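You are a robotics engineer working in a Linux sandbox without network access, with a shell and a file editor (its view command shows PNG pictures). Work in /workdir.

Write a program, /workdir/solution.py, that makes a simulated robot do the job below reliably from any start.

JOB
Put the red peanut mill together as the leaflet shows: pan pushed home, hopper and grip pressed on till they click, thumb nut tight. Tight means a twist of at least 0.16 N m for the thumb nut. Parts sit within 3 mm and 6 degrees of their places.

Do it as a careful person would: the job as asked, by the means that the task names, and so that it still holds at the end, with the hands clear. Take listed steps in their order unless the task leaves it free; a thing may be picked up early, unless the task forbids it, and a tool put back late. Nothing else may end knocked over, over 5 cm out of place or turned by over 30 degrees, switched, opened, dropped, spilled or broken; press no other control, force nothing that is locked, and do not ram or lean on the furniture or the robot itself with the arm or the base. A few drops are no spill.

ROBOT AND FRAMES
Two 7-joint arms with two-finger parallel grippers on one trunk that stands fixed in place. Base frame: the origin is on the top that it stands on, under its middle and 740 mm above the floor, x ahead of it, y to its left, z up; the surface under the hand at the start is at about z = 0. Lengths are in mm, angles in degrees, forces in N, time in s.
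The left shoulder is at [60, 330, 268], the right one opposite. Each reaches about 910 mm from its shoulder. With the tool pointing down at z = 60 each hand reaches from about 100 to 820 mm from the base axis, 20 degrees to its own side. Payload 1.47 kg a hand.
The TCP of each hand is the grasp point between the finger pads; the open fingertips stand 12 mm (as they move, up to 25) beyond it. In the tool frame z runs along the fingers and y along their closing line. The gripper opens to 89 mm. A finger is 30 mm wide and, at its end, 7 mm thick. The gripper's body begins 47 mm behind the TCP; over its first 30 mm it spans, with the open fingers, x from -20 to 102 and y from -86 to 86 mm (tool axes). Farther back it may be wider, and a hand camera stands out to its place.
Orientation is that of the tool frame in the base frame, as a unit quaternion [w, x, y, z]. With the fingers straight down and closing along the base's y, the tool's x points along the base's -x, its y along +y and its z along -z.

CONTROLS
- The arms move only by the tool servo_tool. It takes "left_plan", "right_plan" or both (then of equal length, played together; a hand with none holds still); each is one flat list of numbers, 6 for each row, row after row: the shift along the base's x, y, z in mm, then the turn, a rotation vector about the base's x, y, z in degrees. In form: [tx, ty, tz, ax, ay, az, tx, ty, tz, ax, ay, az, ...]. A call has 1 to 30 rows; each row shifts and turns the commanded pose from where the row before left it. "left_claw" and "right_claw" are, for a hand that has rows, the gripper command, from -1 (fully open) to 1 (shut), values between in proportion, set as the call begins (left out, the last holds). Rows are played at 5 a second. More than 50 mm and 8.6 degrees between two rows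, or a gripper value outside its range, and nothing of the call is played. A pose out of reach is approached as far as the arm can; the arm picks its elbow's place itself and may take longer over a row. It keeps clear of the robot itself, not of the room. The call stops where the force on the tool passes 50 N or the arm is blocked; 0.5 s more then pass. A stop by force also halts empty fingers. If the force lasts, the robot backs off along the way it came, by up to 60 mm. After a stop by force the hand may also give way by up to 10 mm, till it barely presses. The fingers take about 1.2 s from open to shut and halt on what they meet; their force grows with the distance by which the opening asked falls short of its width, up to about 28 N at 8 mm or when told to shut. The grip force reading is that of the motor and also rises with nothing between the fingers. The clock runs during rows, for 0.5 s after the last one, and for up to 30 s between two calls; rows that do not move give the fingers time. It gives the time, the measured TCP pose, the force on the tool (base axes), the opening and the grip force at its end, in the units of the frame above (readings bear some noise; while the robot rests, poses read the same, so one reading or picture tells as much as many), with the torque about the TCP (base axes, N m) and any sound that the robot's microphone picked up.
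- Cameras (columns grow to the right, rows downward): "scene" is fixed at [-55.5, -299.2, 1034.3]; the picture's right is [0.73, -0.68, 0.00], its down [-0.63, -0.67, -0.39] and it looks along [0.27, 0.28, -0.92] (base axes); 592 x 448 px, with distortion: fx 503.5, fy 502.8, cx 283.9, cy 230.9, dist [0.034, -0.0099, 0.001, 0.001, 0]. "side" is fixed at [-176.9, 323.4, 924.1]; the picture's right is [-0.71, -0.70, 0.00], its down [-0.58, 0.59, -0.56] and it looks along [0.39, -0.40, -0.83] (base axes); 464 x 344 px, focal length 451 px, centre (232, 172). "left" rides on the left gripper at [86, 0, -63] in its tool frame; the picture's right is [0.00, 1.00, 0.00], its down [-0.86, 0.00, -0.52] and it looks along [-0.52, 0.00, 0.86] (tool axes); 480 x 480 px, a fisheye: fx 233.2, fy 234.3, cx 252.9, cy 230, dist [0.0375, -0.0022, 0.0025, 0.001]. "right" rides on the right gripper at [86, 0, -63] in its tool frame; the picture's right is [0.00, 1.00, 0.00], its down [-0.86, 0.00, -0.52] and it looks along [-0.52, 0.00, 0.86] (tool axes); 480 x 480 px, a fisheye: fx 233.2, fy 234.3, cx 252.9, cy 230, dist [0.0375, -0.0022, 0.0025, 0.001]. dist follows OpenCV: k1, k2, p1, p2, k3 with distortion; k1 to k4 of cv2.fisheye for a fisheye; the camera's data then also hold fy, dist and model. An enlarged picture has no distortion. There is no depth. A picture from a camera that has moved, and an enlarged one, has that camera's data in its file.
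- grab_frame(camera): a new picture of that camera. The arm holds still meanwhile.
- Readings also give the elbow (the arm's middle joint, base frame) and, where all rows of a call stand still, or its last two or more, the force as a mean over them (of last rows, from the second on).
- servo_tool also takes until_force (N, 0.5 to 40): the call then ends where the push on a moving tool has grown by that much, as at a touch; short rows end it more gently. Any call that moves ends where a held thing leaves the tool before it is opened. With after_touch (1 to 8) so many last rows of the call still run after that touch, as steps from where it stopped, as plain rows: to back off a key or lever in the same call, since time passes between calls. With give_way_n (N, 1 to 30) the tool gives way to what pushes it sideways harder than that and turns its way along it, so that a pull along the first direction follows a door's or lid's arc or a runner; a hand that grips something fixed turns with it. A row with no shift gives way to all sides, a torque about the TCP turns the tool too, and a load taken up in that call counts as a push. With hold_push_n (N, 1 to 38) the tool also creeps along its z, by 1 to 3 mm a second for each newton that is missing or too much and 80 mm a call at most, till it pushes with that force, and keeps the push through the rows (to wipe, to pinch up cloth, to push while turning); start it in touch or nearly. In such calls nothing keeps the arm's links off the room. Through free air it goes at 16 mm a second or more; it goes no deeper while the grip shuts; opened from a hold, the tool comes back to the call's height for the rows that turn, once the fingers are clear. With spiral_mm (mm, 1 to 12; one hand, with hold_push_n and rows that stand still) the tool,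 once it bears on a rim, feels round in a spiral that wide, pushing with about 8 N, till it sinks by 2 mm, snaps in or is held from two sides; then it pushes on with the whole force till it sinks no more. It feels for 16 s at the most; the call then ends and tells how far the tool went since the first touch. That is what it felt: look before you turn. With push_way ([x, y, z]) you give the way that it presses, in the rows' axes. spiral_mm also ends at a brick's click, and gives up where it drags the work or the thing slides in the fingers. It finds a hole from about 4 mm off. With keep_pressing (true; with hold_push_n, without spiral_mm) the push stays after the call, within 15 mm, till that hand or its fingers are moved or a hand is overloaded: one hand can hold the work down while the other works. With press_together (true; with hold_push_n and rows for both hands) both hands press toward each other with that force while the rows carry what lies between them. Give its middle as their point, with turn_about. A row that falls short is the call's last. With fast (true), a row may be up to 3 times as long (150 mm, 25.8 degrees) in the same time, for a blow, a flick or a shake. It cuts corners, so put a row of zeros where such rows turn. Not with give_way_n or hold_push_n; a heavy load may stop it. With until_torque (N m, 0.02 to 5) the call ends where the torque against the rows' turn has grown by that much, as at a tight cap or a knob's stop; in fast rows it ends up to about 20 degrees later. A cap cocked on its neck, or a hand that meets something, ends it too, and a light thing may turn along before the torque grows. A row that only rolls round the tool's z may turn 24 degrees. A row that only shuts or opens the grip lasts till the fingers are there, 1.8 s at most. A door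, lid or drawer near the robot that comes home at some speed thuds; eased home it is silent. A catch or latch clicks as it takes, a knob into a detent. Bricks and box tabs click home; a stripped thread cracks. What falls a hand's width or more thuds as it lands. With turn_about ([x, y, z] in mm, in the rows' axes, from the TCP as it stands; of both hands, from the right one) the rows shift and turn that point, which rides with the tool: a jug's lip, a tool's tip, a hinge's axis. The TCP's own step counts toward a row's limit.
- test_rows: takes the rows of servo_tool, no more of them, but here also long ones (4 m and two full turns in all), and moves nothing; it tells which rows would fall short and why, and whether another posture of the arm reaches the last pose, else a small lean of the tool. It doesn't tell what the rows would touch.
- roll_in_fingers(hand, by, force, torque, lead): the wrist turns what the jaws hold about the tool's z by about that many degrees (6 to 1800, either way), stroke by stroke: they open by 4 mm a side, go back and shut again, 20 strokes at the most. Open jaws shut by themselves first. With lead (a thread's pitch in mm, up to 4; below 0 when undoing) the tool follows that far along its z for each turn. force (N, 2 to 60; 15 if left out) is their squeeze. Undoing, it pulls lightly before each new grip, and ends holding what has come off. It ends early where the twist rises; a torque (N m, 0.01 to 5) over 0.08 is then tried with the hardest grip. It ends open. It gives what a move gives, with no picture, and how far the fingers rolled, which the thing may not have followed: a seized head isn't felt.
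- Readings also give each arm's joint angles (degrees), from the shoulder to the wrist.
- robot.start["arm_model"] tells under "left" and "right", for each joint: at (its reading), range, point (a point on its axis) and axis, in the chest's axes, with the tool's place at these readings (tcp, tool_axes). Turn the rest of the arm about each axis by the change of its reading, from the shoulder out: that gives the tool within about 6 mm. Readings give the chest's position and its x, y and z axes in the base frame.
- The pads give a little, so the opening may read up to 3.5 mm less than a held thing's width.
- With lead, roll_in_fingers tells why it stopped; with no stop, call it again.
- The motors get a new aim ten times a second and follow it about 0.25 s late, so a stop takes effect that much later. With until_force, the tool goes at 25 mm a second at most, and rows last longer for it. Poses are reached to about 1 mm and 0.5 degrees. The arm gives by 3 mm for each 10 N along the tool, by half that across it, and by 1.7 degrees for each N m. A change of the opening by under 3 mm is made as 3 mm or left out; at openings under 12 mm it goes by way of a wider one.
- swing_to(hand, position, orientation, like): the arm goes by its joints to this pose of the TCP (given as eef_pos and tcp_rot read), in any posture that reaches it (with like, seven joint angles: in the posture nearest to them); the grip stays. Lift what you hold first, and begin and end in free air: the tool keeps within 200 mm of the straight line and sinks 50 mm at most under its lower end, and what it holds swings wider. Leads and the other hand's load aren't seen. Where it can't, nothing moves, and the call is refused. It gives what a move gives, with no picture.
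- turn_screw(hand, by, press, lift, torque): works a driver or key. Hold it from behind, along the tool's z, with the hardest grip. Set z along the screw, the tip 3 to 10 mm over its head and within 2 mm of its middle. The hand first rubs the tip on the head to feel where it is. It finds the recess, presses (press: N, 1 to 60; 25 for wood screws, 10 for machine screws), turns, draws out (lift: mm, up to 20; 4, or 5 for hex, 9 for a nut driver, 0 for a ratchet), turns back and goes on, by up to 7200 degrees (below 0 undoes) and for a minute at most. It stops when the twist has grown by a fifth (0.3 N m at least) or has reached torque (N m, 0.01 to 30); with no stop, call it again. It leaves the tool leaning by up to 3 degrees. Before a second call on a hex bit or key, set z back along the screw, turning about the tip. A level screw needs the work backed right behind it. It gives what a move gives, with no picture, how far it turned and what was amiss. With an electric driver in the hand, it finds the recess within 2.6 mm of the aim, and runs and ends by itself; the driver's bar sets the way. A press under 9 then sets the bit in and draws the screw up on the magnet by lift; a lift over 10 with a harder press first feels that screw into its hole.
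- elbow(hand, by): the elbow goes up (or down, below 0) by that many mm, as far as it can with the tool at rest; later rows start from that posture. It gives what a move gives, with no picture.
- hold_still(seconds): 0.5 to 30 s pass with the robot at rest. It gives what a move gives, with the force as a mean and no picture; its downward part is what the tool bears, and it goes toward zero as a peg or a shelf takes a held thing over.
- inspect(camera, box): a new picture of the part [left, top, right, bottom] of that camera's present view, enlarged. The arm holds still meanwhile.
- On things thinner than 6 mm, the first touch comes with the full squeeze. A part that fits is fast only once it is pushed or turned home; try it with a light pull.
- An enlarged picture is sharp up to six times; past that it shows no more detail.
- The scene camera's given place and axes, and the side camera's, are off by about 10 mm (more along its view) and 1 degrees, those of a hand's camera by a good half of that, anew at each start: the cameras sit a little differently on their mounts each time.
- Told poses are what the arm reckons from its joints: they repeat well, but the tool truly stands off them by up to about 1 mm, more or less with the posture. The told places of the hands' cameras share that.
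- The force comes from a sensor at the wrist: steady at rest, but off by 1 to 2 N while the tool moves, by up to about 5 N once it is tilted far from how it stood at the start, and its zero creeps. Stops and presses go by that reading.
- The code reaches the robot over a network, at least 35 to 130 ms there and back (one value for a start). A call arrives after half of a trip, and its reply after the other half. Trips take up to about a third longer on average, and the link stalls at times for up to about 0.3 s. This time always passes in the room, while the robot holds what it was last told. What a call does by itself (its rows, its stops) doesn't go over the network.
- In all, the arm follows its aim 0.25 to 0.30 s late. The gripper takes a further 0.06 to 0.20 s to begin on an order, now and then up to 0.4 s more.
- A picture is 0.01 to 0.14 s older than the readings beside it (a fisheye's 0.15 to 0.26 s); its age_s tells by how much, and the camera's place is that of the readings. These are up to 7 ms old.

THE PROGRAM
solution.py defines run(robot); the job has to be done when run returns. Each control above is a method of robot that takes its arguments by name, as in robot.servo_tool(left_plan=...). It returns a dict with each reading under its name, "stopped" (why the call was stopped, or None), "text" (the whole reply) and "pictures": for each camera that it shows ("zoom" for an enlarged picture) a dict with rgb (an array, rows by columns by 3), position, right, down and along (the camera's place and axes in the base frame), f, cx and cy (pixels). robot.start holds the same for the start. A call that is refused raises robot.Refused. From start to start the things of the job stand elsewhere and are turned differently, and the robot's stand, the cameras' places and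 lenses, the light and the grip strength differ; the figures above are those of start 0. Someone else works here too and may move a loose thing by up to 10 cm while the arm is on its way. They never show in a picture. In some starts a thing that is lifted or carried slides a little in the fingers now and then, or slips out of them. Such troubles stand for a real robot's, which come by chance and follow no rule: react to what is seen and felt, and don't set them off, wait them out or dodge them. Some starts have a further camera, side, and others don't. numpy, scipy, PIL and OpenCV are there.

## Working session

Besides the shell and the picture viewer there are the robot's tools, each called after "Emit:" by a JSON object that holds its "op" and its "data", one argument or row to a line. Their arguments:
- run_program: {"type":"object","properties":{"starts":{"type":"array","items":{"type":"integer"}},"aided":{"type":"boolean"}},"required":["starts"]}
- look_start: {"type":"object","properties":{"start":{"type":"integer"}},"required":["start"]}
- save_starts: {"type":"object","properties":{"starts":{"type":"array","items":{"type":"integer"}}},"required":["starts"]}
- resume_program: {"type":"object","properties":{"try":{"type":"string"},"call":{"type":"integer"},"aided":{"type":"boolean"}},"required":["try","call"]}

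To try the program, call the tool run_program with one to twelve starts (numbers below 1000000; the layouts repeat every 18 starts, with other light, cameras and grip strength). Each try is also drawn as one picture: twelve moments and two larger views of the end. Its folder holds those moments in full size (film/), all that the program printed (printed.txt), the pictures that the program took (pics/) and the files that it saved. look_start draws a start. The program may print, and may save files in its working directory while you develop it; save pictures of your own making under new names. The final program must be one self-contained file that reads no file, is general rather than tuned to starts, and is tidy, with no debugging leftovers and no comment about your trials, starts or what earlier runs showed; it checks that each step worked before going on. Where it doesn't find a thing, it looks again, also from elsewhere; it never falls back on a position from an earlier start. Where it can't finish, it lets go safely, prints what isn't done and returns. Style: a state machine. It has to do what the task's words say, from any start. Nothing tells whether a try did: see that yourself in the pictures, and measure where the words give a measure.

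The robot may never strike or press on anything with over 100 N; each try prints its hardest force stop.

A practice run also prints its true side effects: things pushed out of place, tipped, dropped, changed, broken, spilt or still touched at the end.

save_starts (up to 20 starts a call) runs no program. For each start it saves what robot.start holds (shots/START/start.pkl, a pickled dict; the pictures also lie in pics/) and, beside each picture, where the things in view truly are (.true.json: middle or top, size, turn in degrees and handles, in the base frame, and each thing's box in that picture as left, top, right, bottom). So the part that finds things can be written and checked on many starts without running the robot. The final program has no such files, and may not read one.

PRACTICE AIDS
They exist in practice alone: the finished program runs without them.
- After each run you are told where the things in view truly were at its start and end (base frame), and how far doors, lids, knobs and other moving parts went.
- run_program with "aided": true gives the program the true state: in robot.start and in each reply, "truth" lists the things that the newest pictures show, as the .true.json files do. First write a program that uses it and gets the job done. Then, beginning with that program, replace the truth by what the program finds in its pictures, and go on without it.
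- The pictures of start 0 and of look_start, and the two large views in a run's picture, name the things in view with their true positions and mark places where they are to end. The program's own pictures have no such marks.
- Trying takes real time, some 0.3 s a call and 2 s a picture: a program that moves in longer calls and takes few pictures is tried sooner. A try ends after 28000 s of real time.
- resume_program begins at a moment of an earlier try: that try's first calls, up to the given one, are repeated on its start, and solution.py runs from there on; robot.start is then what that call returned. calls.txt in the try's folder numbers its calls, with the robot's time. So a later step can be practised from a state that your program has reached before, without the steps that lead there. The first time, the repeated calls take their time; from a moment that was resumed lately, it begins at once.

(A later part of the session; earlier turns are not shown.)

Emit:
{"op": "run_program", "data": {
  "starts": [16,8]
}}

```text
start 16: the program ran to its end; ended at 1380 s after 865 calls; force stops 0; side effects: none; picture: runs/033_start16/film.png
truly, at the start (base frame, mm): peanut mill middle [313.0, 29.0, 90.0], turned -175.0 degrees; catch pan middle [283.0, 168.0, 26.0], turned -92.0 degrees; ring burr middle [196.0, -105.0, 20.0], turned -77.0 degrees; auger middle [126.0, -224.0, 15.0], turned 106.0 degrees; hopper cover middle [138.0, 197.0, 9.0], turned -114.0 degrees; crank middle [422.0, -160.0, 25.0], turned -145.0 degrees; hopper middle [322.0, 266.0, 36.0], turned -98.0 degrees; thumb nut middle [438.0, 327.0, 16.0], turned -141.0 degrees; crank grip middle [403.0, -316.0, 14.0], turned -129.0 degrees; mill leaflet middle [610.0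, 25.0, 133.0], turned -90.0 degrees; mill board middle [335.0, 31.0, 12.0], turned -92.0 degrees
truly, at the end (base frame, mm): peanut mill middle [313.0, 29.0, 90.0], turned -175.0 degrees; catch pan middle [314.0, 26.0, 36.0], turned -175.0 degrees; ring burr middle [315.0, 9.0, 82.0], turned -175.0 degrees; auger middle [315.0, 9.0, 116.0], turned 20.0 degrees; hopper cover middle [315.0, 9.0, 140.0], turned -64.0 degrees; crank middle [281.0, -4.0, 162.0], turned -160.0 degrees; hopper middle [315.0, 9.0, 110.0], turned -137.0 degrees; thumb nut middle [439.0, 327.0, 16.0], turned -141.0 degrees; crank grip middle [403.0, -316.0, 14.0], turned -129.0 degrees
burr, carry: the mill isn't where it was
The crank doesn't sit in its place.
crank, nudge: no way was found
crank, nudge: the crank isn't where it was
crank, nudge: no way was found
crank, nudge: no way was found
crank, nudge: no way was found
crank, nudge: no way was found
crank, nudge: no way was found
crank, nudge: no way was found
crank, nudge: no way was found
crank, nudge: no way was found
Not done: crank, nut, grip

start 8: the program ran to its end; ended at 447 s after 268 calls; force stops 0; side effects: none; picture: runs/033_start8/film.png
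truly, at the start (base frame, mm): peanut mill middle [346.0, 60.0, 90.0], turned 165.0 degrees; catch pan middle [201.0, 132.0, 25.0], turned -15.0 degrees; ring burr middle [192.0, -102.0, 18.0], turned 63.0 degrees; auger middle [447.0, -147.0, 54.0], turned 94.0 degrees; hopper cover middle [440.0, 271.0, 17.0], turned -156.0 degrees; crank middle [397.0, -83.0, 29.0], turned 165.0 degrees; hopper middle [357.0, 368.0, 36.0], turned 60.0 degrees; thumb nut middle [205.0, 353.0, 12.0], turned -101.0 degrees; crank grip middle [414.0, -228.0, 16.0], turned -143.0 degrees; mill board middle [347.0, 98.0, 12.0], turned -91.0 degrees; mill leaflet middle [611.0, 66.0, 133.0], turned -91.0 degrees
truly, at the end (base frame, mm): peanut mill middle [346.0, 59.0, 90.0], turned 165.0 degrees; catch pan middle [345.0, 57.0, 36.0], turned 165.0 degrees; ring burr middle [343.0, -162.0, 20.0], turned -30.0 degrees; auger middle [447.0, -147.0, 54.0], turned 94.0 degrees; hopper cover middle [440.0, 271.0, 17.0], turned -156.0 degrees; crank middle [397.0, -83.0, 29.0], turned 165.0 degrees; hopper middle [357.0, 368.0, 36.0], turned 60.0 degrees; thumb nut middle [205.0, 353.0, 12.0], turned -101.0 degrees; crank grip middle [415.0, -228.0, 16.0], turned -142.0 degrees; mill board middle [347.0, 98.0, 12.0], turned -91.0 degrees; mill leaflet middle [611.0, 66.0, 133.0], turned -91.0 degrees
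burr, carry: the mill isn't where it was
burr, follow_mill: the mill wasn't found
burr, follow_mill: the mill wasn't found
burr, follow_mill: the mill wasn't found
burr, follow_mill: the mill wasn't found
burr, follow_mill: the mill wasn't found
burr, follow_mill: the mill wasn't found
burr, follow_mill: the mill wasn't found
burr, follow_mill: the mill wasn't found
burr, follow_mill: the mill wasn't found
Not done: burr, auger, hopper, cover, crank, nut, grip
```

```bash
cd /workdir; sed -n '/pan pick/,$p' runs/033_start8/log.txt | cut -c1-240 | head -90
```

```text
132 pan pick (sim 214, real 178)
   begin left cost 2.7 w14 yaw 90 lean 15 at [ -0.  -27.3  33.4] q [81, -27, -1, 154, -21, 67, -12]
   confirm 137 pan [0.64] n511 [-0.3 -0.9  0.7] [-0.1  0.3  0.1] 
   confirm 140 pan [0.54] n283 [-0.2 -0.1  0.2] [ 0.2  0.1 -0.3] 
   > 142 l  p [183.8, 85.0, 37.9] F [0.5, 0.2, -0.1] w 14.0
144 pan carry (sim 241, real 200)
   begin left cost 0.8 to [  0.  -39.   11.5] tilt 0 q [28, -24, -11, 141, 12, 62, 87]
   measure 149 pan [0.43, 0.62] n623 [ 0.2  0.1 -0.6] [ 0.1  0.1 -0.1] [0.59/404 [-0.2  0.5  0.1]] [0.54/529 [-0.3  0.3  0.1]]
149 pan insert (sim 249, real 209)
   measure 154 pan [0.56, 0.67] n549 [-0.9  0.7 -0.4] [0.7 0.1 0.2] [0.65/52 [-0.5 -0.4  0.6]] [0.60/519 [-0.  -0.6  0.9]]
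   measure 158 pan [0.54, 0.67] n549 [ 0.1  0.1 -0. ] [ 0.  -0.1  0.1] [0.71/49 [-0.4 -0.3  0.5]] [0.60/520 [ 0.  -0.6  1. ]]
   ease 174 -79.9:0.1 -77.9:0.2 -75.4:0.5 -74.5:0.2 -72.1:0.6 -69.8:0.4 -67.7:0.3 -64.0:0.1 -47.8:0.4 -31.7:0.2 -15.9:0.3/F0,2 -5.9:0.1/F0,2 -4.6:0.1 -2.0:0.1 -1.7:0.3/F4,0
176 pan verify (sim 285, real 250)
   verify 179 pan [0.61, 0.5] n278 [ 0.6 -1.8  1.4] [-3.5  0.  -0.2] [0.56/487 [0.5 0.2 0.5]] [0.59/538 [-0.2 -0.1 -0.1]]
179 pan press (sim 286, real 252)
   > 180 r  p [386.0, 16.8, 340.4] F [-0.1, -0.5, 0.1] w 0.0
   begin right cost 0.4 (0, 0) q [62, 18, -6, 101, 2, 61, -20]
   ease 191 -1.4:0.3 -0.1:0.4 1.4:0.7 2.0:1.0/F3,1 2.1:1.0/F6,1
193 pan verify (sim 312, real 273)
   verify 195 pan [0.65] n237 [ 0.4 -0.2 -0.6] [ 0.8  0.1 -0.2] [0.62/319 [-0.3 -0.7  0.7]]
195 burr pick (sim 313, real 275)
   begin right cost 3.1 w51 yaw 135 lean 45 at [ 3.6 -3.6 40.1] q [57, -12, -7, 139, 12, 82, 30]
   confirm 200 burr [0.68] n476 [-0.5 -0.2  0.1] [-0.  0.  0.] 
   confirm 203 burr [0.64] n400 [0.2 0.3 0.1] [ 0.1  0.1 -0. ] 
   > 205 r  p [190.0, -100.4, 46.3] F [-0.1, -0.4, -0.1] w 50.8
207 burr carry (sim 337, real 296)
  ## FAULT mill_burr
   begin right cost 1.1 to [ 0.  0. 62.] tilt 0 q [85, 20, -11, 97, -32, 91, -49]
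  PRINT burr, carry: the mill isn't where it was
!! TROUBLE
216 burr follow_mill (sim 349, real 314)
   mill [340.6  42.    8. ] 165.0 [0.23, 0.54, 0]
  PRINT burr, follow_mill: the mill wasn't found
!! TROUBLE
219 burr follow_mill (sim 352, real 323)
   mill [340.3  41.7   8. ] 165.0 [0.22, 0.5, 0]
  PRINT burr, follow_mill: the mill wasn't found
!! TROUBLE
222 burr follow_mill (sim 358, real 334)
   mill [340.3  41.7   8. ] 164.9 [0.22, 0.49, 0]
  PRINT burr, follow_mill: the mill wasn't found
!! TROUBLE
225 burr follow_mill (sim 364, real 345)
   mill [340.3  41.8   8. ] 165.0 [0.12, 0.16, 0]
  PRINT burr, follow_mill: the mill wasn't found
!! TROUBLE
228 burr follow_mill (sim 370, real 356)
   mill [340.2  41.8   8. ] 164.9 [0.22, 0.5, 0]
  PRINT burr, follow_mill: the mill wasn't found
!! TROUBLE
231 burr follow_mill (sim 376, real 367)
   mill [340.3  41.7   8. ] 164.9 [0.15, 0.16, 0]
  PRINT burr, follow_mill: the mill wasn't found
!! TROUBLE
234 burr follow_mill (sim 382, real 378)
   mill [340.2  41.7   8. ] 165.0 [0.15, 0.16, 0]
  PRINT burr, follow_mill: the mill wasn't found
!! TROUBLE
237 burr follow_mill (sim 388, real 387)
   mill [340.2  41.7   8. ] 165.0 [0.15, 0.17, 0]
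  PRINT burr, follow_mill: the mill wasn't found
!! TROUBLE
240 burr follow_mill (sim 394, real 396)
   mill [340.3  41.7   8. ] 165.0 [0.15, 0.16, 0]
  PRINT burr, follow_mill: the mill wasn't found
!! TROUBLE
243 burr give_up (sim 400, real 406)
   begin right cost 2.7 to [-55.  195.4  -0. ] tilt 0 q [21, -19, -17, 151, 44, 64, 54]
   measure 251 burr [0.53, 0.62] n802 [ 0.1 -0.8  0.1] [ 0.2 -0.3  0.1] 
   > 257 r ['stopped in row 1 (right hand): touch'] p [343.7, -166.7, 48.7] F [-0.6, -0.2, 0.0] w 50.8
   ease 257 -12.3:1.4 -7.6:0.1 -6.2:0.8 -4.8:0.5/F2,1 -4.7:0.5/F2,1
   examine 266 burr [0.7, 0.65] n920 [ 342.8 -161.7   21.1] tilt 0 yaw 150 
  PRINT Not done: burr, auger, hopper, cover, crank, nut, grip
truth {}
end 268 sim 447.1 real 456 {'burr': 10} mill [340.3  41.7   8. ] 165.0
```

```bash
cd /workdir; sed -n '/pan pick/,$p' runs/033_start16/log.txt | cut -c1-240 | head -190
```

```text
121 pan pick (sim 192, real 165)
   begin right cost 1.9 w14 yaw 90 lean 0 at [ -0.  -24.   35.6] q [75, 14, -4, 108, 1, 57, -108]
   confirm 125 pan [0.64] n495 [-0.7  0.   0.7] [ 0.  -0.3  0.2] 
   confirm 128 pan [0.57] n308 [ 0.2 -0.1  0.2] [ 0.1 -0.1  0.1] 
   > 130 r  p [236.8, 170.2, 44.1] F [-0.3, 0.0, 0.2] w 14.0
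132 pan carry (sim 217, real 187)
   begin right cost 0.8 to [  0.  -59.   11.5] tilt 0 q [68, 14, -6, 100, 1, 66, -33]
   measure 137 pan [0.31, 0.44] n489 [-0.2 -5.3 -6.6] [-15.4  -0.9   0.4] [0.51/210 [-0.  -0.7  0.2]] [0.44/489 [-0.1  0.1  0.1]]
137 pan insert (sim 222, real 202)
   measure 142 pan [0.44, 0.63] n418 [-0.2  0.2 -0.3] [ 0.1  0.7 -0.6] [0.00/0 [ 0. -0. -0.]] [0.54/375 [0.3 0.5 0.5]]
   ease 156 -60.1:1.2 -57.7:0.8 -56.1:0.5 -53.7:0.2 -52.2:0.3 -49.6:0.3 -48.6:0.4 -31.8:0.6 -16.2:0.2 -6.3:0.2 -4.3:0.4 -2.1:0.2 0.1:0.7
158 pan verify (sim 254, real 232)
   verify 161 pan [0.67, 0.43] n554 [0.2 1.  0.2] [0.1 0.1 0.5] [0.57/465 [0.1 0.  0.8]] [0.55/429 [0.4 0.5 0.5]]
161 pan press (sim 255, real 234)
   > 162 r  p [307.0, 90.1, 226.4] F [0.0, -0.1, 0.2] w 0.0
   begin right cost 0.4 (0, 0) q [67, 10, -6, 111, 1, 58, -34]
   ease 172 -1.6:0.5 0.4:0.8 1.3:0.4 1.3:0.4/F3,0 1.5:0.8/F7,1
174 pan verify (sim 278, real 253)
   verify 176 pan [0.58] n217 [ 0.3 -0.9  0.9] [0.5 0.  0.1] [0.60/296 [ 0.3 -0.5  1.1]]
176 burr pick (sim 279, real 254)
   begin right cost 3.3 w51 yaw 180 lean 45 at [ 5.1 -0.  40.1] q [82, -2, -6, 132, -18, 92, -20]
   confirm 180 burr [0.64] n456 [-0.  -0.7 -0.1] [-0.2  0.2  0.4] 
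   confirm 183 burr [0.59] n412 [-0.1  0.3 -0. ] [ 0.  -0.  -0.1] 
   > 185 r  p [195.5, -100.0, 48.7] F [-0.9, -0.4, 0.8] w 50.7
187 burr carry (sim 301, real 275)
  ## FAULT mill_burr
   begin right cost 1.0 to [ 0.  0. 62.] tilt 0 q [47, 23, -3, 90, 22, 107, 27]
  PRINT burr, carry: the mill isn't where it was
!! TROUBLE
196 burr follow_mill (sim 314, real 292)
   mill [315.3   8.4   8. ] -175.2 [0.49, 0.25, 0.44]
209 burr recover (sim 334, real 320)
209 burr carry (sim 334, real 320)
   begin right cost 1.0 to [ 0.  0. 62.] tilt 0 q [41, 21, -3, 93, 25, 105, 31]
   measure 218 burr [0.52, 0.48] n803 [-0.7 -0.1  0.5] [ 0.4  0.2 -0.3] [0.49/493 [ 0.   0.4 -0.5]] [0.52/558 [-0.3  0.1 -0.2]]
218 burr insert (sim 350, real 343)
   measure 222 burr [0.51, 0.64] n778 [ 0.8  0.2 -0.4] [-0.2 -0.2  0.1] [0.45/321 [ 0.  -0.2  0.2]] [0.50/400 [-0.1 -0.1  0.3]]
   > 232 r ['stopped in row 1 (right hand): touch'] p [320.5, 9.7, 110.7] F [-0.3, -1.2, 1.2] w 50.7
   ease 232 -15.8:0.1 -14.1:0.7 -11.6:0.3 -9.7:0.4 -7.9:0.4/F0,2 -6.3:0.2 -3.7:0.4 -2.2:0.3 -1.7:0.4/F2,1
234 burr verify (sim 372, real 373)
   verify 237 burr [0.51, 0.55] n806 [-0.4 -0.2  0.4] [ 0.1 -0.   0.3] [0.49/392 [-0.1 -0.3 -0.4]] [0.52/495 [-0.1 -0.1  0.4]]
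237 auger pick (sim 373, real 375)
   REFUSED swing_to it found no way there; nothing moved [  82.    8.   -1.  123.   21.   34. -100.]
   begin right cost 18.3 w31 yaw -165 lean -90 at [-20.7  -5.5  48. ] q [92, -19, -9, 152, 169, -60, 75]
   confirm 245 auger [0.45] n172 [-0.5 -0.7  0.6] [-0.1  0.6  0. ] 
   confirm 248 auger [0.52] n144 [ 0.1 -0.   0.3] [-0.   0.1  0.2] 
   > 250 r  p [122.3, -219.3, 35.7] F [-0.4, 0.0, 0.3] w 30.8
252 auger carry (sim 408, real 403)
   begin right cost 4.0 to [ 0.  0. 62.] tilt 0 q [20, 15, -6, 130, 74, 103, -147]
   measure 259 auger [0.45, 0.46] n225 [-0.1 -0.7  0.5] [-0.2  0.2 -0. ] [0.44/58 [ 0.4 -0.9 -0.4]] [0.43/1077 [-0.1 -0.   0.6]]
259 auger insert (sim 420, real 421)
   measure 263 auger [0.54, 0.57] n223 [-0.   0.3  0.2] [-0.  -0.1  0. ] [0.41/115 [ 0.3 -0.9 -0.3]] [0.43/963 [0.3 0.4 0.8]]
   ease 281 -105.8:0.6 -104.2:0.5 -101.7:0.2 -100.3:0.3 -98.0:0.3 -95.5:0.2 -94.5:0.3 -91.9:0.2 -80.0:0.4 -63.5:0.3 -47.9:0.2 -31.4:0.3 -16.3:0.1 -5.7:0.4 -3.8:0.3 -1.4:0.4 -1.1:0.2/F4,0
283 auger verify (sim 448, real 456)
   verify 286 auger [0.67, 0.4] n111 [0.3 0.5 2. ] [-0.6 -0.6  0. ] [0.62/86 [ 0.7 -1.2 -0.4]] [0.47/889 [0.2 0.4 0.1]]
286 hopper pick (sim 449, real 459)
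   begin left cost 1.3 w59 yaw 165 lean 15 at [ 3.5 -0.9 55.4] q [26, -24, -11, 144, -4, 75, 3]
   confirm 290 hopper [0.73] n303 [-0.4  0.2  0.1] [0.1 0.  0. ] 
   confirm 293 hopper [0.72] n286 [0.1 0.1 0. ] [-0.   0.2  0. ] 
   > 295 l  p [325.2, 264.5, 64.0] F [0.0, 0.5, 0.8] w 58.5
297 hopper carry (sim 477, real 486)
   begin left cost 0.2 to [ 0.  0. 74.] tilt 0 q [60, 1, -8, 111, -1, 83, -3]
   measure 305 hopper [0.58, 0.56] n524 [ 0.3 -0.1 -0.2] [-0.  -0.3  0. ] [0.41/815 [ 0.4 -0.4  0.6]] [0.39/681 [-0.6  0.8  0.5]]
305 hopper insert (sim 488, real 504)
   measure 309 hopper [0.59, 0.47] n537 [-0.2  0.4  0. ] [-0.   0.1  0. ] [0.45/437 [-0.4 -0.3  0.5]] [0.48/516 [-1.   1.7  0.2]]
   measure 313 hopper [0.59, 0.47] n535 [ 0.1 -0.3 -0.1] [ 0.  -0.1  0. ] [0.45/440 [ 0.2 -1.1  0.6]] [0.47/512 [-0.4  1.2  0.2]]
   ease 323 -16.7:0.4 -14.5:0.3 -12.1:0.1 -9.7:0.5 -8.8:0.2 -6.0:0.3 -3.6:0.1 -3.0:0.5/F2,0 -2.8:0.9/F7,2
325 hopper verify (sim 513, real 537)
   verify 328 hopper [0.72, 0.67] n521 [-0.5  0.5  1.9] [0.2 0.1 0. ] [0.42/469 [ 0.3 -0.8  0.4]] [0.48/363 [-0.1 -0.2  0.5]]
328 hopper press (sim 514, real 540)
   begin left cost 0.1 (46, 0) q [59, -13, -7, 125, -2, 68, -2]
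   > 341 l ['heard: snap'] p [314.8, 7.5, 160.5] F [-3.2, 1.9, 20.4] w 49.3
   ease 341 -1.0:0.5 -0.6:0.4/F2,0 -0.3:0.5/F6,1 -0.2:1.0/F8,2 -0.0:1.0/F13,4 0.1:0.9/F16,3 2.0:1.1/F20,4
   > 342 l ['stopped in row 1 (left hand): the held thing left the tool'] p [314.2, 10.8, 163.7] F [0.2, 0.6, 0.3] w 46.8
344 hopper verify (sim 537, real 569)
   verify 346 hopper [0.77] n269 [-0.3  0.2  1. ] [-0.   0.1 -0. ] [0.43/537 [ 0.1 -0.2  0.4]]
346 cover pick (sim 538, real 571)
   begin right cost 2.6 w59 yaw 180 lean 15 at [-7.   0.  32.4] q [78, 18, -2, 105, 18, 62, 67]
   confirm 351 cover [0.7] n338 [ 0.1 -0.3  0.4] [-0.1 -0.3 -0. ] 
   confirm 354 cover [0.74] n339 [-0.4 -0.1 -0.1] [-0.   0.5  0. ] 
   > 356 r  p [131.7, 196.6, 33.4] F [-0.2, 0.0, 0.5] w 58.8
358 cover carry (sim 565, real 596)
   begin right cost 0.2 to [  0.   0. 123.] tilt 0 q [60, 2, -8, 113, 1, 80, 2]
   measure 364 cover [0.48, 0.57] n707 [-0.2 -0.4 -0. ] [-0.2 -0.1  0. ] [0.49/856 [ 0.  -0.1  0.4]] [0.48/914 [ 0.4  0.3 -0.5]]
364 cover insert (sim 571, real 606)
   measure 368 cover [0.54, 0.5] n711 [-0.4 -0.2 -0.3] [-0.1  0.  -0.1] [0.48/672 [-0.4 -0.4  0.7]] [0.60/400 [ 0.  -0.4 -0.3]]
   ease 382 -31.5:0.4 -30.7:0.5 -28.0:0.3 -25.9:0.0 -23.7:0.2 -21.7:0.4 -19.5:0.2 -18.6:0.3 -16.5:0.4 -5.8:0.3 -3.9:0.1 -1.8:0.4 -1.7:0.5/F3,1
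384 cover verify (sim 591, real 634)
   verify 387 cover [0.48, 0.45] n605 [ 0.1 -0.1  0.8] [0.6 0.1 0. ] [0.46/657 [-0.3 -0.3  0.9]] [0.51/494 [ 0.1 -0.1 -0.3]]
387 crank gauge (sim 592, real 636)
   gauge 394 square [0.81, 0.59] n464 [0.6 1.  0.8] [ 0.   0.  15.3] 
   square 30.3
394 crank pick (sim 603, real 647)
   begin right cost 2.4 w29 yaw 45 lean 0 at [-8.5 -8.5 26.5] q [21, 7, -8, 119, 29, 65, -81]
   confirm 403 crank [0.59] n359 [-0.1  1.1 -0. ] [0.8 0.2 0.1] 
   confirm 406 crank [0.68] n194 [-0.1  0.1  0.1] [ 0.1  0.3 -0.1] 
   > 408 r  p [458.0, -134.6, 42.7] F [0.4, -0.1, 0.1] w 28.8
410 crank carry (sim 636, real 678)
   begin right cost 0.1 to [  0.    0.  143.3] tilt 0 q [61, -6, -7, 125, -1, 61, -26]
   measure 417 crank [0.58, 0.47] n261 [-0.5  0.3 -1.7] [ 0.7  0.2 -0.4] [0.42/896 [-0.9 -0.4  1.3]] [0.46/876 [-0.2  0.6  1.3]]
417 crank insert (sim 646, real 694)
   measure 421 crank [0.56, 0.52] n260 [-0.1 -0.2  0.2] [-0.2 -0.1 -0.2] [0.42/780 [-0.6 -0.5  1.5]] [0.51/479 [ 0.2 -0.2  1.3]]
   ease 434 -24.3:0.5 -21.7:0.3 -20.4:0.1 -18.3:0.1 -16.3:0.3 -13.7:0.3 -12.1:0.6 -9.6:1.0 -5.9:0.5 -3.8:0.3 -2.6:0.4 -0.4:0.3
   ease 442 0.2:5.2 0.3:4.7 0.2:4.0/F1,2 -0.3:3.1 0.2:2.1 0.4:1.5 -0.6:0.7 -0.3:0.5
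  ## FAULT crank
   ease 446 -0.1:2.3/F-0,1 0.1:1.6/F-0,2 0.4:0.9 -0.4:0.3
448 crank verify (sim 674, real 745)
   verify 451 crank [0.2, 0.21] n647 [-0.1 -0.5  0.3] [-2.7  3.   1.3] [0.48/749 [-0.5 -0.3  1.7]] [0.53/414 [0.3 0.2 0.9]]
   verify 458 crank [0.17, 0.2] n690 [-0.1 -0.3  0.3] [-0.4  4.2  0.2] [0.48/706 [-0.1 -0.2  1. ]] [0.47/734 [-0.5 -1.   1.6]]
  PRINT The crank doesn't sit in its place.
458 crank seek (sim 685, real 758)
   examine 472 crank [0.55, 0.56] n649 [505.3 -73.4  21.9] tilt 107 yaw 87 
472 crank gauge (sim 711, real 788)
   gauge 482 square [0.39, 0.35] n448 [ 0.5 -0.8  0.2] [ 0.1 -0.   0.1] 
   square 15.1
482 crank pick (sim 730, real 804)
   REFUSED swing_to it found no way there; nothing moved [ 72.  53. -19.  59. -29.  85.  65.]
   REFUSED swing_to it found no way there; nothing moved [  72.   53.  -18.   59.  -29.   86. -114.]
487 crank nudge (sim 738, real 810)
  PRINT crank, nudge: no way was found
!! TROUBLE
487 crank recover (sim 738, real 810)
487 crank seek (sim 738, real 810)
   POSTURE OFF 501 [  44.    1.  -10.  134.  -22.   30. -129.] [24.0, 0.9, 9.5, 133.6, -22.6, 30.4, -128.5]
   examine 509 crank [0.53, 0.21] n587 [472.   76.2  13.4] tilt 104 yaw -92 
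   examine 509 crank [0.53, 0.21] n587 [472.   76.2  13.4] tilt 104 yaw -92 
   examine 523 crank [0.54, 0.31] n641 [489.3 256.9  26. ] tilt 66 yaw 88 
   examine 523 crank [0.54, 0.31] n641 [489.3 256.9  26. ] tilt 66 yaw 88 
523 crank gauge (sim 796, real 874)
   gauge 529 square [0.32, 0.41] n459 [ 0.4 -0.8  0.7] [  0.    0.1 -16.1] 
   square 13.9
529 crank pick (sim 806, real 883)
529 crank nudge (sim 806, real 884)
   > 530 l  p [339.5, 5.6, 301.6] F [0.0, 0.3, 0.1] w 0.0
   begin left cost 5.8 to [-185.4 -225.2   39.3] tilt 180 q [22, 3, -13, 123, 1, 54, 113]
   confirm 533 crank [0.19] n340 [ 5.5 12.2 -0.1] [-0.1 -0.5 -0.8] 
  PRINT crank, nudge: the crank isn't where it was
!! TROUBLE
533 crank recover (sim 812, real 890)
533 crank seek (sim 812, real 890)
   examine 554 crank [0.32, 0.54] n635 [483.7 -10.   17.8] tilt 106 yaw 87 
   examine 554 crank [0.32, 0.54] n635 [483.7 -10.   17.8] tilt 106 yaw 87 
554 crank gauge (sim 846, real 929)
   gauge 561 square [0.4, 0.36] n448 [ 0.4 -0.8  0.4] [ 0.1 -0.   0.2] 
   square 15.2
561 crank pick (sim 860, real 942)
561 crank nudge (sim 860, real 943)
   > 562 r  p [321.9, -471.2, 342.4] F [0.2, 0.1, 0.4] w 0.0
   begin right cost 4.2 to [-143.    15.9   35.9] tilt 180 q [44, 17, -8, 104, 3, 58, -41]
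   confirm 572 crank [0.45] n296 [-4.5 -1.4 -0.4] [ 0.3  1.4 -0. ] 
   examine 597 crank [0.56, 0.14] n649 [470.3 -10.3  18.4] tilt 98 yaw 88 
   examine 597 crank [0.56, 0.14] n649 [470.3 -10.3  18.4] tilt 98 yaw 88 
597 crank seek (sim 932, real 1015)
   examine 619 crank [0.53, 0.22] n457 [473.6 -15.    0.5] tilt 119 yaw 88 
   examine 619 crank [0.53, 0.22] n457 [473.6 -15.    0.5] tilt 119 yaw 88 
   examine 626 crank [0.54, 0.16] n587 [477.5 -75.1  13.7] tilt 97 yaw 88 
   examine 639 crank [0.52, 0.38] n566 [479.9 -36.8   9.6] tilt 107 yaw -93 
   examine 639 crank [0.52, 0.38] n566 [479.9 -36.8   9.6] tilt 107 yaw -93 
   examine 646 crank [0.24, 0.43] n633 [370.3  12.1  27.6] tilt 78 yaw -84 
   examine 659 crank [0.07, 0.46] n402 [318.2 105.5  28.8] tilt 84 yaw 3 
   examine 665 crank [0.43, 0.13] n585 [323.  107.   24.3] tilt 87 yaw 4 
665 crank take_stock (sim 1051, real 1153)
   examine 709 nut [0.79, 0.75] n340 [439.3 327.   17.4] tilt 1 yaw 0 
   examine 715 grip [0.68, 0.52] n355 [ 403.7 -316.4   14.8] tilt 83 yaw -85 
   examine 722 crank [0.57, 0.59] n652 [507.7  11.8  15.4] tilt 105 yaw -90 
722 crank gauge (sim 1141, real 1242)
   gauge 728 square [0.35, 0.37] n457 [ 1.3 -0.4  0.2] [ 0.1  0.  18.1] 
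   square 18.1
728 crank pick (sim 1149, real 1249)
728 crank nudge (sim 1149, real 1249)
  PRINT crank, nudge: no way was found
!! TROUBLE
728 crank recover (sim 1149, real 1249)
728 crank seek (sim 1149, real 1249)
   examine 740 crank [0.61, 0.37] n559 [525.6  45.1  13.9] tilt 82 yaw -90 
740 crank gauge (sim 1169, real 1269)
   gauge 746 square [0.43, 0.4] n463 [ 0.6 -0.8  0.6] [ 0.  -0.1 15. ] 
   square 15.0
746 crank pick (sim 1180, real 1277)
746 crank nudge (sim 1180, real 1278)
  PRINT crank, nudge: no way was found
!! TROUBLE
746 crank recover (sim 1180, real 1278)
746 crank seek (sim 1180, real 1278)
   examine 759 crank [0.61, 0.62] n547 [522.4  39.4  20.2] tilt 71 yaw 87 
759 crank gauge (sim 1204, real 1301)
   gauge 765 square [0.45, 0.51] n473 [ 0.5 -0.6  0.4] [ 0.  -0.   1.1] 
   square 16.1
765 crank pick (sim 1214, real 1310)
765 crank nudge (sim 1214, real 1310)
```

```bash
cd /workdir; cat src/f_find.py src/g1_world.py src/g2_locate.py
```

```text
# ---------------------------------------------------------------- finding things

BENCH = np.array([(-80.0, -640.0), (720.0, 640.0)])


def around(point, reach):
    return point[:2] + np.array([(-reach, -reach), (reach, reach)])


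class Chart:
    """The edges of some views, sorted by direction and laid onto level planes over the table."""

    CELL, LEVEL, WAYS = 2.0, 4.0, 8

    def __init__(self, views, heights=(0, 8, 16), bounds=BENCH):
        """Things are sought within the bounds, with their lowest points at the heights."""
        self.views, self.heights, self.low = views, heights, bounds[0]
        self.size = tuple(((bounds[1] - bounds[0]) / self.CELL).astype(int))
        self.sheets = [sheet for sheet in map(self.flatten, views) if sheet]
        self.layers = {}

    def flatten(self, view):
        """A view's edges as if they lay on the table, on a grid of 1 mm."""
        def grid(low, high, cell):
            xy = np.stack(np.meshgrid(*(np.arange(a, b, cell) for a, b in zip(low, high))), 2)
            uv = view.project(np.c_[xy.reshape(-1, 2), np.zeros(xy.size // 2)])
            return xy, uv.reshape(xy.shape).astype(np.float32), view.covers(uv).reshape(xy.shape[:2])

        xy, _, seen = grid(self.low - 60, self.low + np.array(self.size) * self.CELL + 60, 10)
        if not seen.any():
            return None
        low = xy[seen].min(0) - 10
        _, uv, seen = grid(low, xy[seen].max(0) + 10, 1)
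        zoom = view.scale(np.r_[xy.mean((0, 1)), 0])
        tones = cv2.GaussianBlur(view.tones(), (0, 0), max(0.5, 0.5 * zoom))
        flat = cv2.GaussianBlur(cv2.remap(tones, uv, None, cv2.INTER_LINEAR), (0, 0), 0.7)
        gx, gy = (cv2.Sobel(flat, cv2.CV_32F, *d, scale=1 / 8) for d in ((1, 0), (0, 1)))
        xx, xy, yy = ((a * b).sum(2) for a, b in ((gx, gx), (gx, gy), (gy, gy)))
        noise = np.clip(np.median(np.sqrt(xx + yy)[seen]), 0.004, 0.012)
        ways = []
        for c, s in arc(1, 0, 180, count=self.WAYS + 1)[:-1]:
            across = c * c * xx + 2 * c * s * xy + s * s * yy
            strength = np.sqrt(np.maximum(0, across - 6 * (xx + yy - across) - 2 * noise ** 2))
            ways.append(cv2.dilate((250 * seen * strength / (strength + 4 * noise)).astype(np.uint8), np.ones((3, 3))))
        return view.eye, low, ways, seen.astype(np.uint8)

    def layer(self, level):
        if level not in self.layers:
            total, most = np.zeros((2, self.WAYS, *self.size[::-1]), np.uint16)
            count = np.zeros(self.size[::-1], np.uint16)
            for eye, low, ways, seen in self.sheets:
                grow = eye[2] / (eye[2] - level * self.LEVEL)
                warp = np.c_[np.eye(2) * grow * self.CELL, eye[:2] + (self.low - eye[:2]) * grow - low]
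                laid = [cv2.warpAffine(m, warp, self.size, flags=cv2.INTER_LINEAR | cv2.WARP_INVERSE_MAP)
                        for m in ways + [seen]]
                total, most, count = total + laid[:-1], np.maximum(most, laid[:-1]), count + laid[-1]
            self.layers[level] = ((most + total // np.maximum(count, 1)) // 2).astype(np.uint8)
        return self.layers[level]

    def match(self, rows):
        """How well edges (rows of a point and a direction) fit when shifted to each cell."""
        total = np.zeros(self.size[::-1], np.uint16)
        cells = np.rint(rows[:, :3] / (self.CELL, self.CELL, self.LEVEL)).astype(int)
        ways = np.rint(np.arctan2(rows[:, 3], -rows[:, 4]) / np.pi * self.WAYS).astype(int) % self.WAYS
        width, height = self.size
        for (x, y, level), way in zip(cells, ways):
            if abs(x) < width and abs(y) < height:
                total[max(0, -y):height - max(0, y), max(0, -x):width - max(0, x)] += \
                    self.layer(level)[way, max(0, y):height + min(0, y), max(0, x):width + min(0, x)]
        return total.astype(np.float32) / (250 * len(rows))

    def search(self, body, attitude, yaws, count, allowed=None):
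        """The best matches of a body that rests in an attitude, as scores and poses."""
        rest = shift(z=-body.lowest(attitude)) @ attitude
        rest = pose(-apply(rest, body.centre) * (1, 1, 0)) @ rest
        eye = apply(inv(rest), (0, 0, 450))
        rows = body.edges(eye)
        rows = rows[~body.hides(rows[:, :3], eye) & (np.abs(rows[:, 3:] @ rest[2, :3]) < 0.75)]
        rows = rows[np.random.default_rng(0).permutation(len(rows))[:70 if len(yaws) > 6 else 200]]
        placings = [shift(z=z) @ turn(EZ, yaw) @ rest for yaw in yaws for z in self.heights]
        best, which = np.zeros(self.size[::-1], np.float32), np.zeros(self.size[::-1], int)
        for i, T in enumerate(placings):
            score = self.match(np.c_[apply(T, rows[:, :3]), rows[:, 3:] @ T[:3, :3].T])
            which[score > best] = i
            best = np.maximum(best, score)
        y, x = np.nonzero((best >= cv2.dilate(best, np.ones((9, 9)))) & (best > 0.3 * best.max()))
        poses = np.array([pose((*(self.low + self.CELL * np.array(cell)), 0)) @ placings[i]
                          for *cell, i in zip(x, y, which[y, x])]).reshape(-1, 4, 4)
        order = np.argsort(-best[y, x])
        if allowed and len(order):
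            order = order[allowed(poses[order])]
        return [(float(best[y[i], x[i]]), poses[i]) for i in order[:count]]


def best_views(views, point, things):
    """The three sharpest of the views that have a point well in sight."""
    def shows(view):
        hidden = any(body.hides(apply(inv(at), [point]), apply(inv(at), view.eye))[0] for body, at in things)
        return view.covers(view.project(point), 14 * view.scale(point))[0] and not hidden

    return sorted(filter(shows, views), key=lambda view: -view.scale(point))[:3]


def best_fit(body, guesses, views, spread, others=(), **options):
    fits = [Fit([(body, np.eye(4))], guess, views, spread, others, **options) for guess in guesses]
    return max(fits, key=lambda fit: fit.evidence)


# ---------------------------------------------------------------- what is known of the bench

UPRIGHT = np.eye(4)
FIXTURES = [(TABLE, UPRIGHT), (STAND, UPRIGHT), (FOOT, shift(60, 330)), (FOOT, shift(60, -330)),
            (Body([block(-600, 900, 690, 1200, 0, 1200, False)]), UPRIGHT)]
BACK_WALL = Body([block(193, 400, -1200, 1200, 0, 1200, False), block(-35, 400, -1200, 1200, 600, 1200, False)])
CLUTTER = Body([block(-90, 900, 570, 1200, 0, 130, False), block(-90, 900, -1200, -570, 0, 130, False)])
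UNSEEN = [(BACK_WALL, shift(450)),
          (Body([Prism([[(440, 0), (900, 0), (900, 270), (586, 270)]], -900, 900, False)]), turn(EX, 90))]
PARTS_TOP = 105.0
PARTS_LAYER = Body([block(60, 900, -900, 900, 0, PARTS_TOP, False)])
FLOOR = (TABLE, BODIES["board"], BODIES["fittings"])


class World:
    def __init__(self):
        self.mill = self.board = self.leaflet = None
        self.loose = {}
        self.seats = {"mill": np.eye(4)}
        self.square = 0.0

    def assembly(self, without=None):
        """The mill and what is on it, in the mill's frame."""
        return [(BODIES[name], seat) for name, seat in self.seats.items() if name != without]

    def mounted(self, without=None):
        return [(body, self.mill @ seat) for body, seat in self.assembly(without)]

    def seat(self, name):
        """Where a part goes now: the crank follows the auger's square and the grip the crank's pin."""
        if name == "crank":
            return SEATS[name] @ turn(EZ, self.square)
        if name == "grip":
            return self.seats["crank"] @ inv(SEATS["crank"]) @ SEATS[name]
        return SEATS[name]

    def turn_crank(self, place):
        """Notes the crank's pose in the mill's frame; the grip goes along."""
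        if "grip" in self.seats:
            self.seats["grip"] = place @ inv(self.seats["crank"]) @ self.seats["grip"]
        self.seats["crank"] = place

    def furniture(self):
        if self.board is None or self.leaflet is None:
            return FIXTURES + UNSEEN
        return FIXTURES + [(BODIES["board"], self.board), (BODIES["fittings"], self.board),
                           (CLUTTER, shift(y=self.board[1, 3])), (BODIES["leaflet"], self.leaflet),
                           (BACK_WALL, self.leaflet @ turn(EX, -90))]

    def strewn(self, without=None):
        return [(BODIES[name], at) for name, at in self.loose.items() if name != without]

    def things(self, without=None):
        """Everything that is known to stand on the bench."""
        return self.furniture() + self.strewn(without) + self.mounted(without)

    def hazards(self):
        """What a swinging arm keeps clear of: it stays above any place where a part might lie."""
        if self.mill is None:
            return self.furniture() + [(PARTS_LAYER, UPRIGHT), (PARTS_LAYER, shift(z=80))]
        return self.things() + [(PARTS_LAYER, UPRIGHT)]


def level(T, height):
    """The pose set upright at a height."""
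    return pose((*T[:2, 3], height)) @ turn(EZ, heading(T[:3, 0]))


def find_mill(views, assembly):
    body, fits = BODIES["mill"], []
    for view in views:
        red = (view.rgb[..., 0] > 2.0 * view.rgb[..., 1] + 8) & (view.rgb[..., 2] > 0.7 * view.rgb[..., 1])
        if red.mean() > 0.02:
            for _, guess in Chart([view], [BOARD_TOP]).search(body, UPRIGHT, range(0, 360, 5), 2):
                if view.covers(view.project(apply(guess, body.centre)), 40)[0]:
                    fits += [Fit(assembly, guess @ turn(EZ, spin), [view], (5, 5, 8, 0.8, 0.8, 3))
                             for spin in (0, 90, 180, 270)]
    fit = max(fits, key=lambda fit: fit.score, default=None)
    return level(fit.pose, BOARD_TOP) if fit and fit.score > 0.3 else None


def find_furniture(views, others):
    """The poses of the board and of the leaflet behind it."""
    chart = Chart(views, [0])
    matches = chart.search(BODIES["board"], UPRIGHT, np.arange(-102, -78, 0.5), 3)
    board = best_fit(BODIES["board"], [at for _, at in matches], views, (4, 4, 0, 0, 0, 0.7), others, play=2)

    def behind(poses):
        gaps = np.array([apply(inv(board.pose) @ at, [(0, -210, 0), (0, 210, 0)])[:, 1].min() for at in poses]) - 140
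        return (gaps > 12) & (gaps < 150)

    lower_edge = Body([block(-1, 1, -210, 210, 0, 2)], 4.0)
    matches = chart.search(lower_edge, UPRIGHT, np.arange(-8, 8.1, 0.5), 3, behind)
    guesses = [at @ shift(y=y) @ turn(EX, 90) for _, at in matches for y in (-20, 0, 20)]
    leaflet = best_fit(BODIES["leaflet"], guesses, views, (2, 7, 0, 0, 0, 0.5), others, play=2)
    if min(board.score, leaflet.score) < 0.3:
        raise Trouble("the board or the leaflet wasn't made out")
    return board.pose, leaflet.pose


# How a part is likely to lie, and how else it may come to rest: the axis and the angle of its tilt,
# and the step of its turns about the vertical. The parts that are easiest to tell come first.
RESTS = {"pan": [(EY, 0, 5)], "hopper": [(EY, 0, 360)], "cover": [(EY, 0, 360)], "crank": [(EY, 0, 5)],
         "burr": [(EY, 0, 15)], "auger": [(EY, 0, 360), (EY, 90, 8)], "nut": [(EY, 0, 360), (EY, 45, 30)],
         "grip": [(EY, 83, 15)]}
TUMBLES = {"pan": [(EY, 180, 5), (EY, 90, 5), (EY, -90, 5)], "hopper": [(EY, 90, 8)],
           "cover": [(EY, 180, 360), (EY, 90, 10)], "crank": [(EY, 190, 5), (EX, 90, 5), (EX, -90, 5)],
           "burr": [(EY, 180, 15), (EX, 90, 10)], "auger": [], "nut": [(EY, 180, 360), (EY, 90, 15)],
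           "grip": [(EY, 0, 360)]}

# The middle of each part's plainest outline: turned over about it, the part looks much the same.
CORES = {"pan": (0, 37.5, 18), "burr": (0, 0, 12), "auger": (0, 0, 41), "hopper": (0, 0, 28), "cover": (0, 0, 12.5),
         "crank": (37.5, 0, 5), "nut": (0, 0, 9.5), "grip": (0, 0, 19)}


def turned_over(name):
    return turn(EX, 180, CORES[name])


def lookalikes(name, place):
    """The poses that a part's pose may have been mistaken for; nothing shows which end of the hopper is which."""
    turns = [(EX, 180)] * (name != "hopper") + [(EY, 180), (EZ, 180)] * (name in ("pan", "crank"))
    turns += [(EZ, spin) for spin in range(30, 180, 30) if name == "burr"]
    return [place @ turn(axis, degrees, CORES[name]) for axis, degrees in turns]


def find_part(name, chart, world, count, tumbled):
    """Fits of a part, the best first, at places that nothing else takes up."""
    body, things, fits = BODIES[name], world.things(name), []
    core = body_balls(body) * (1, 1, 1, 0)
    core = core[body.distance(core[:, :3]) < 0.5]
    solids = [(each, at) for each, at in things if each not in FLOOR]

    def free(poses):
        middles = (poses @ np.r_[body.centre, 1])[:, :3]
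        taken = [np.all(np.abs(apply(inv(at), middles) - each.centre) < each.high - each.centre, 1)
                 for each, at in world.strewn(name)]
        return (room_among(solids, carried(poses, core)) > -1.5) & ~np.any(taken, 0)

    for axis, tilt, step in RESTS[name] + TUMBLES[name] * tumbled:
        for score, guess in chart.search(body, turn(axis, tilt), range(0, 360, step), count, free):
            clear = best_views(chart.views, apply(guess, body.centre), solids)
            fit = Fit([(body, UPRIGHT)], guess, clear, (2.5, 2.5, 3, 9, 9, 4), things)
            fits.append((score * (fit.score - 0.2) * np.sqrt(fit.points / len(fit.scores)), fit))
    return [fit for _, fit in sorted(fits, key=lambda pair: -pair[0]) if fit.score > 0.15]
```

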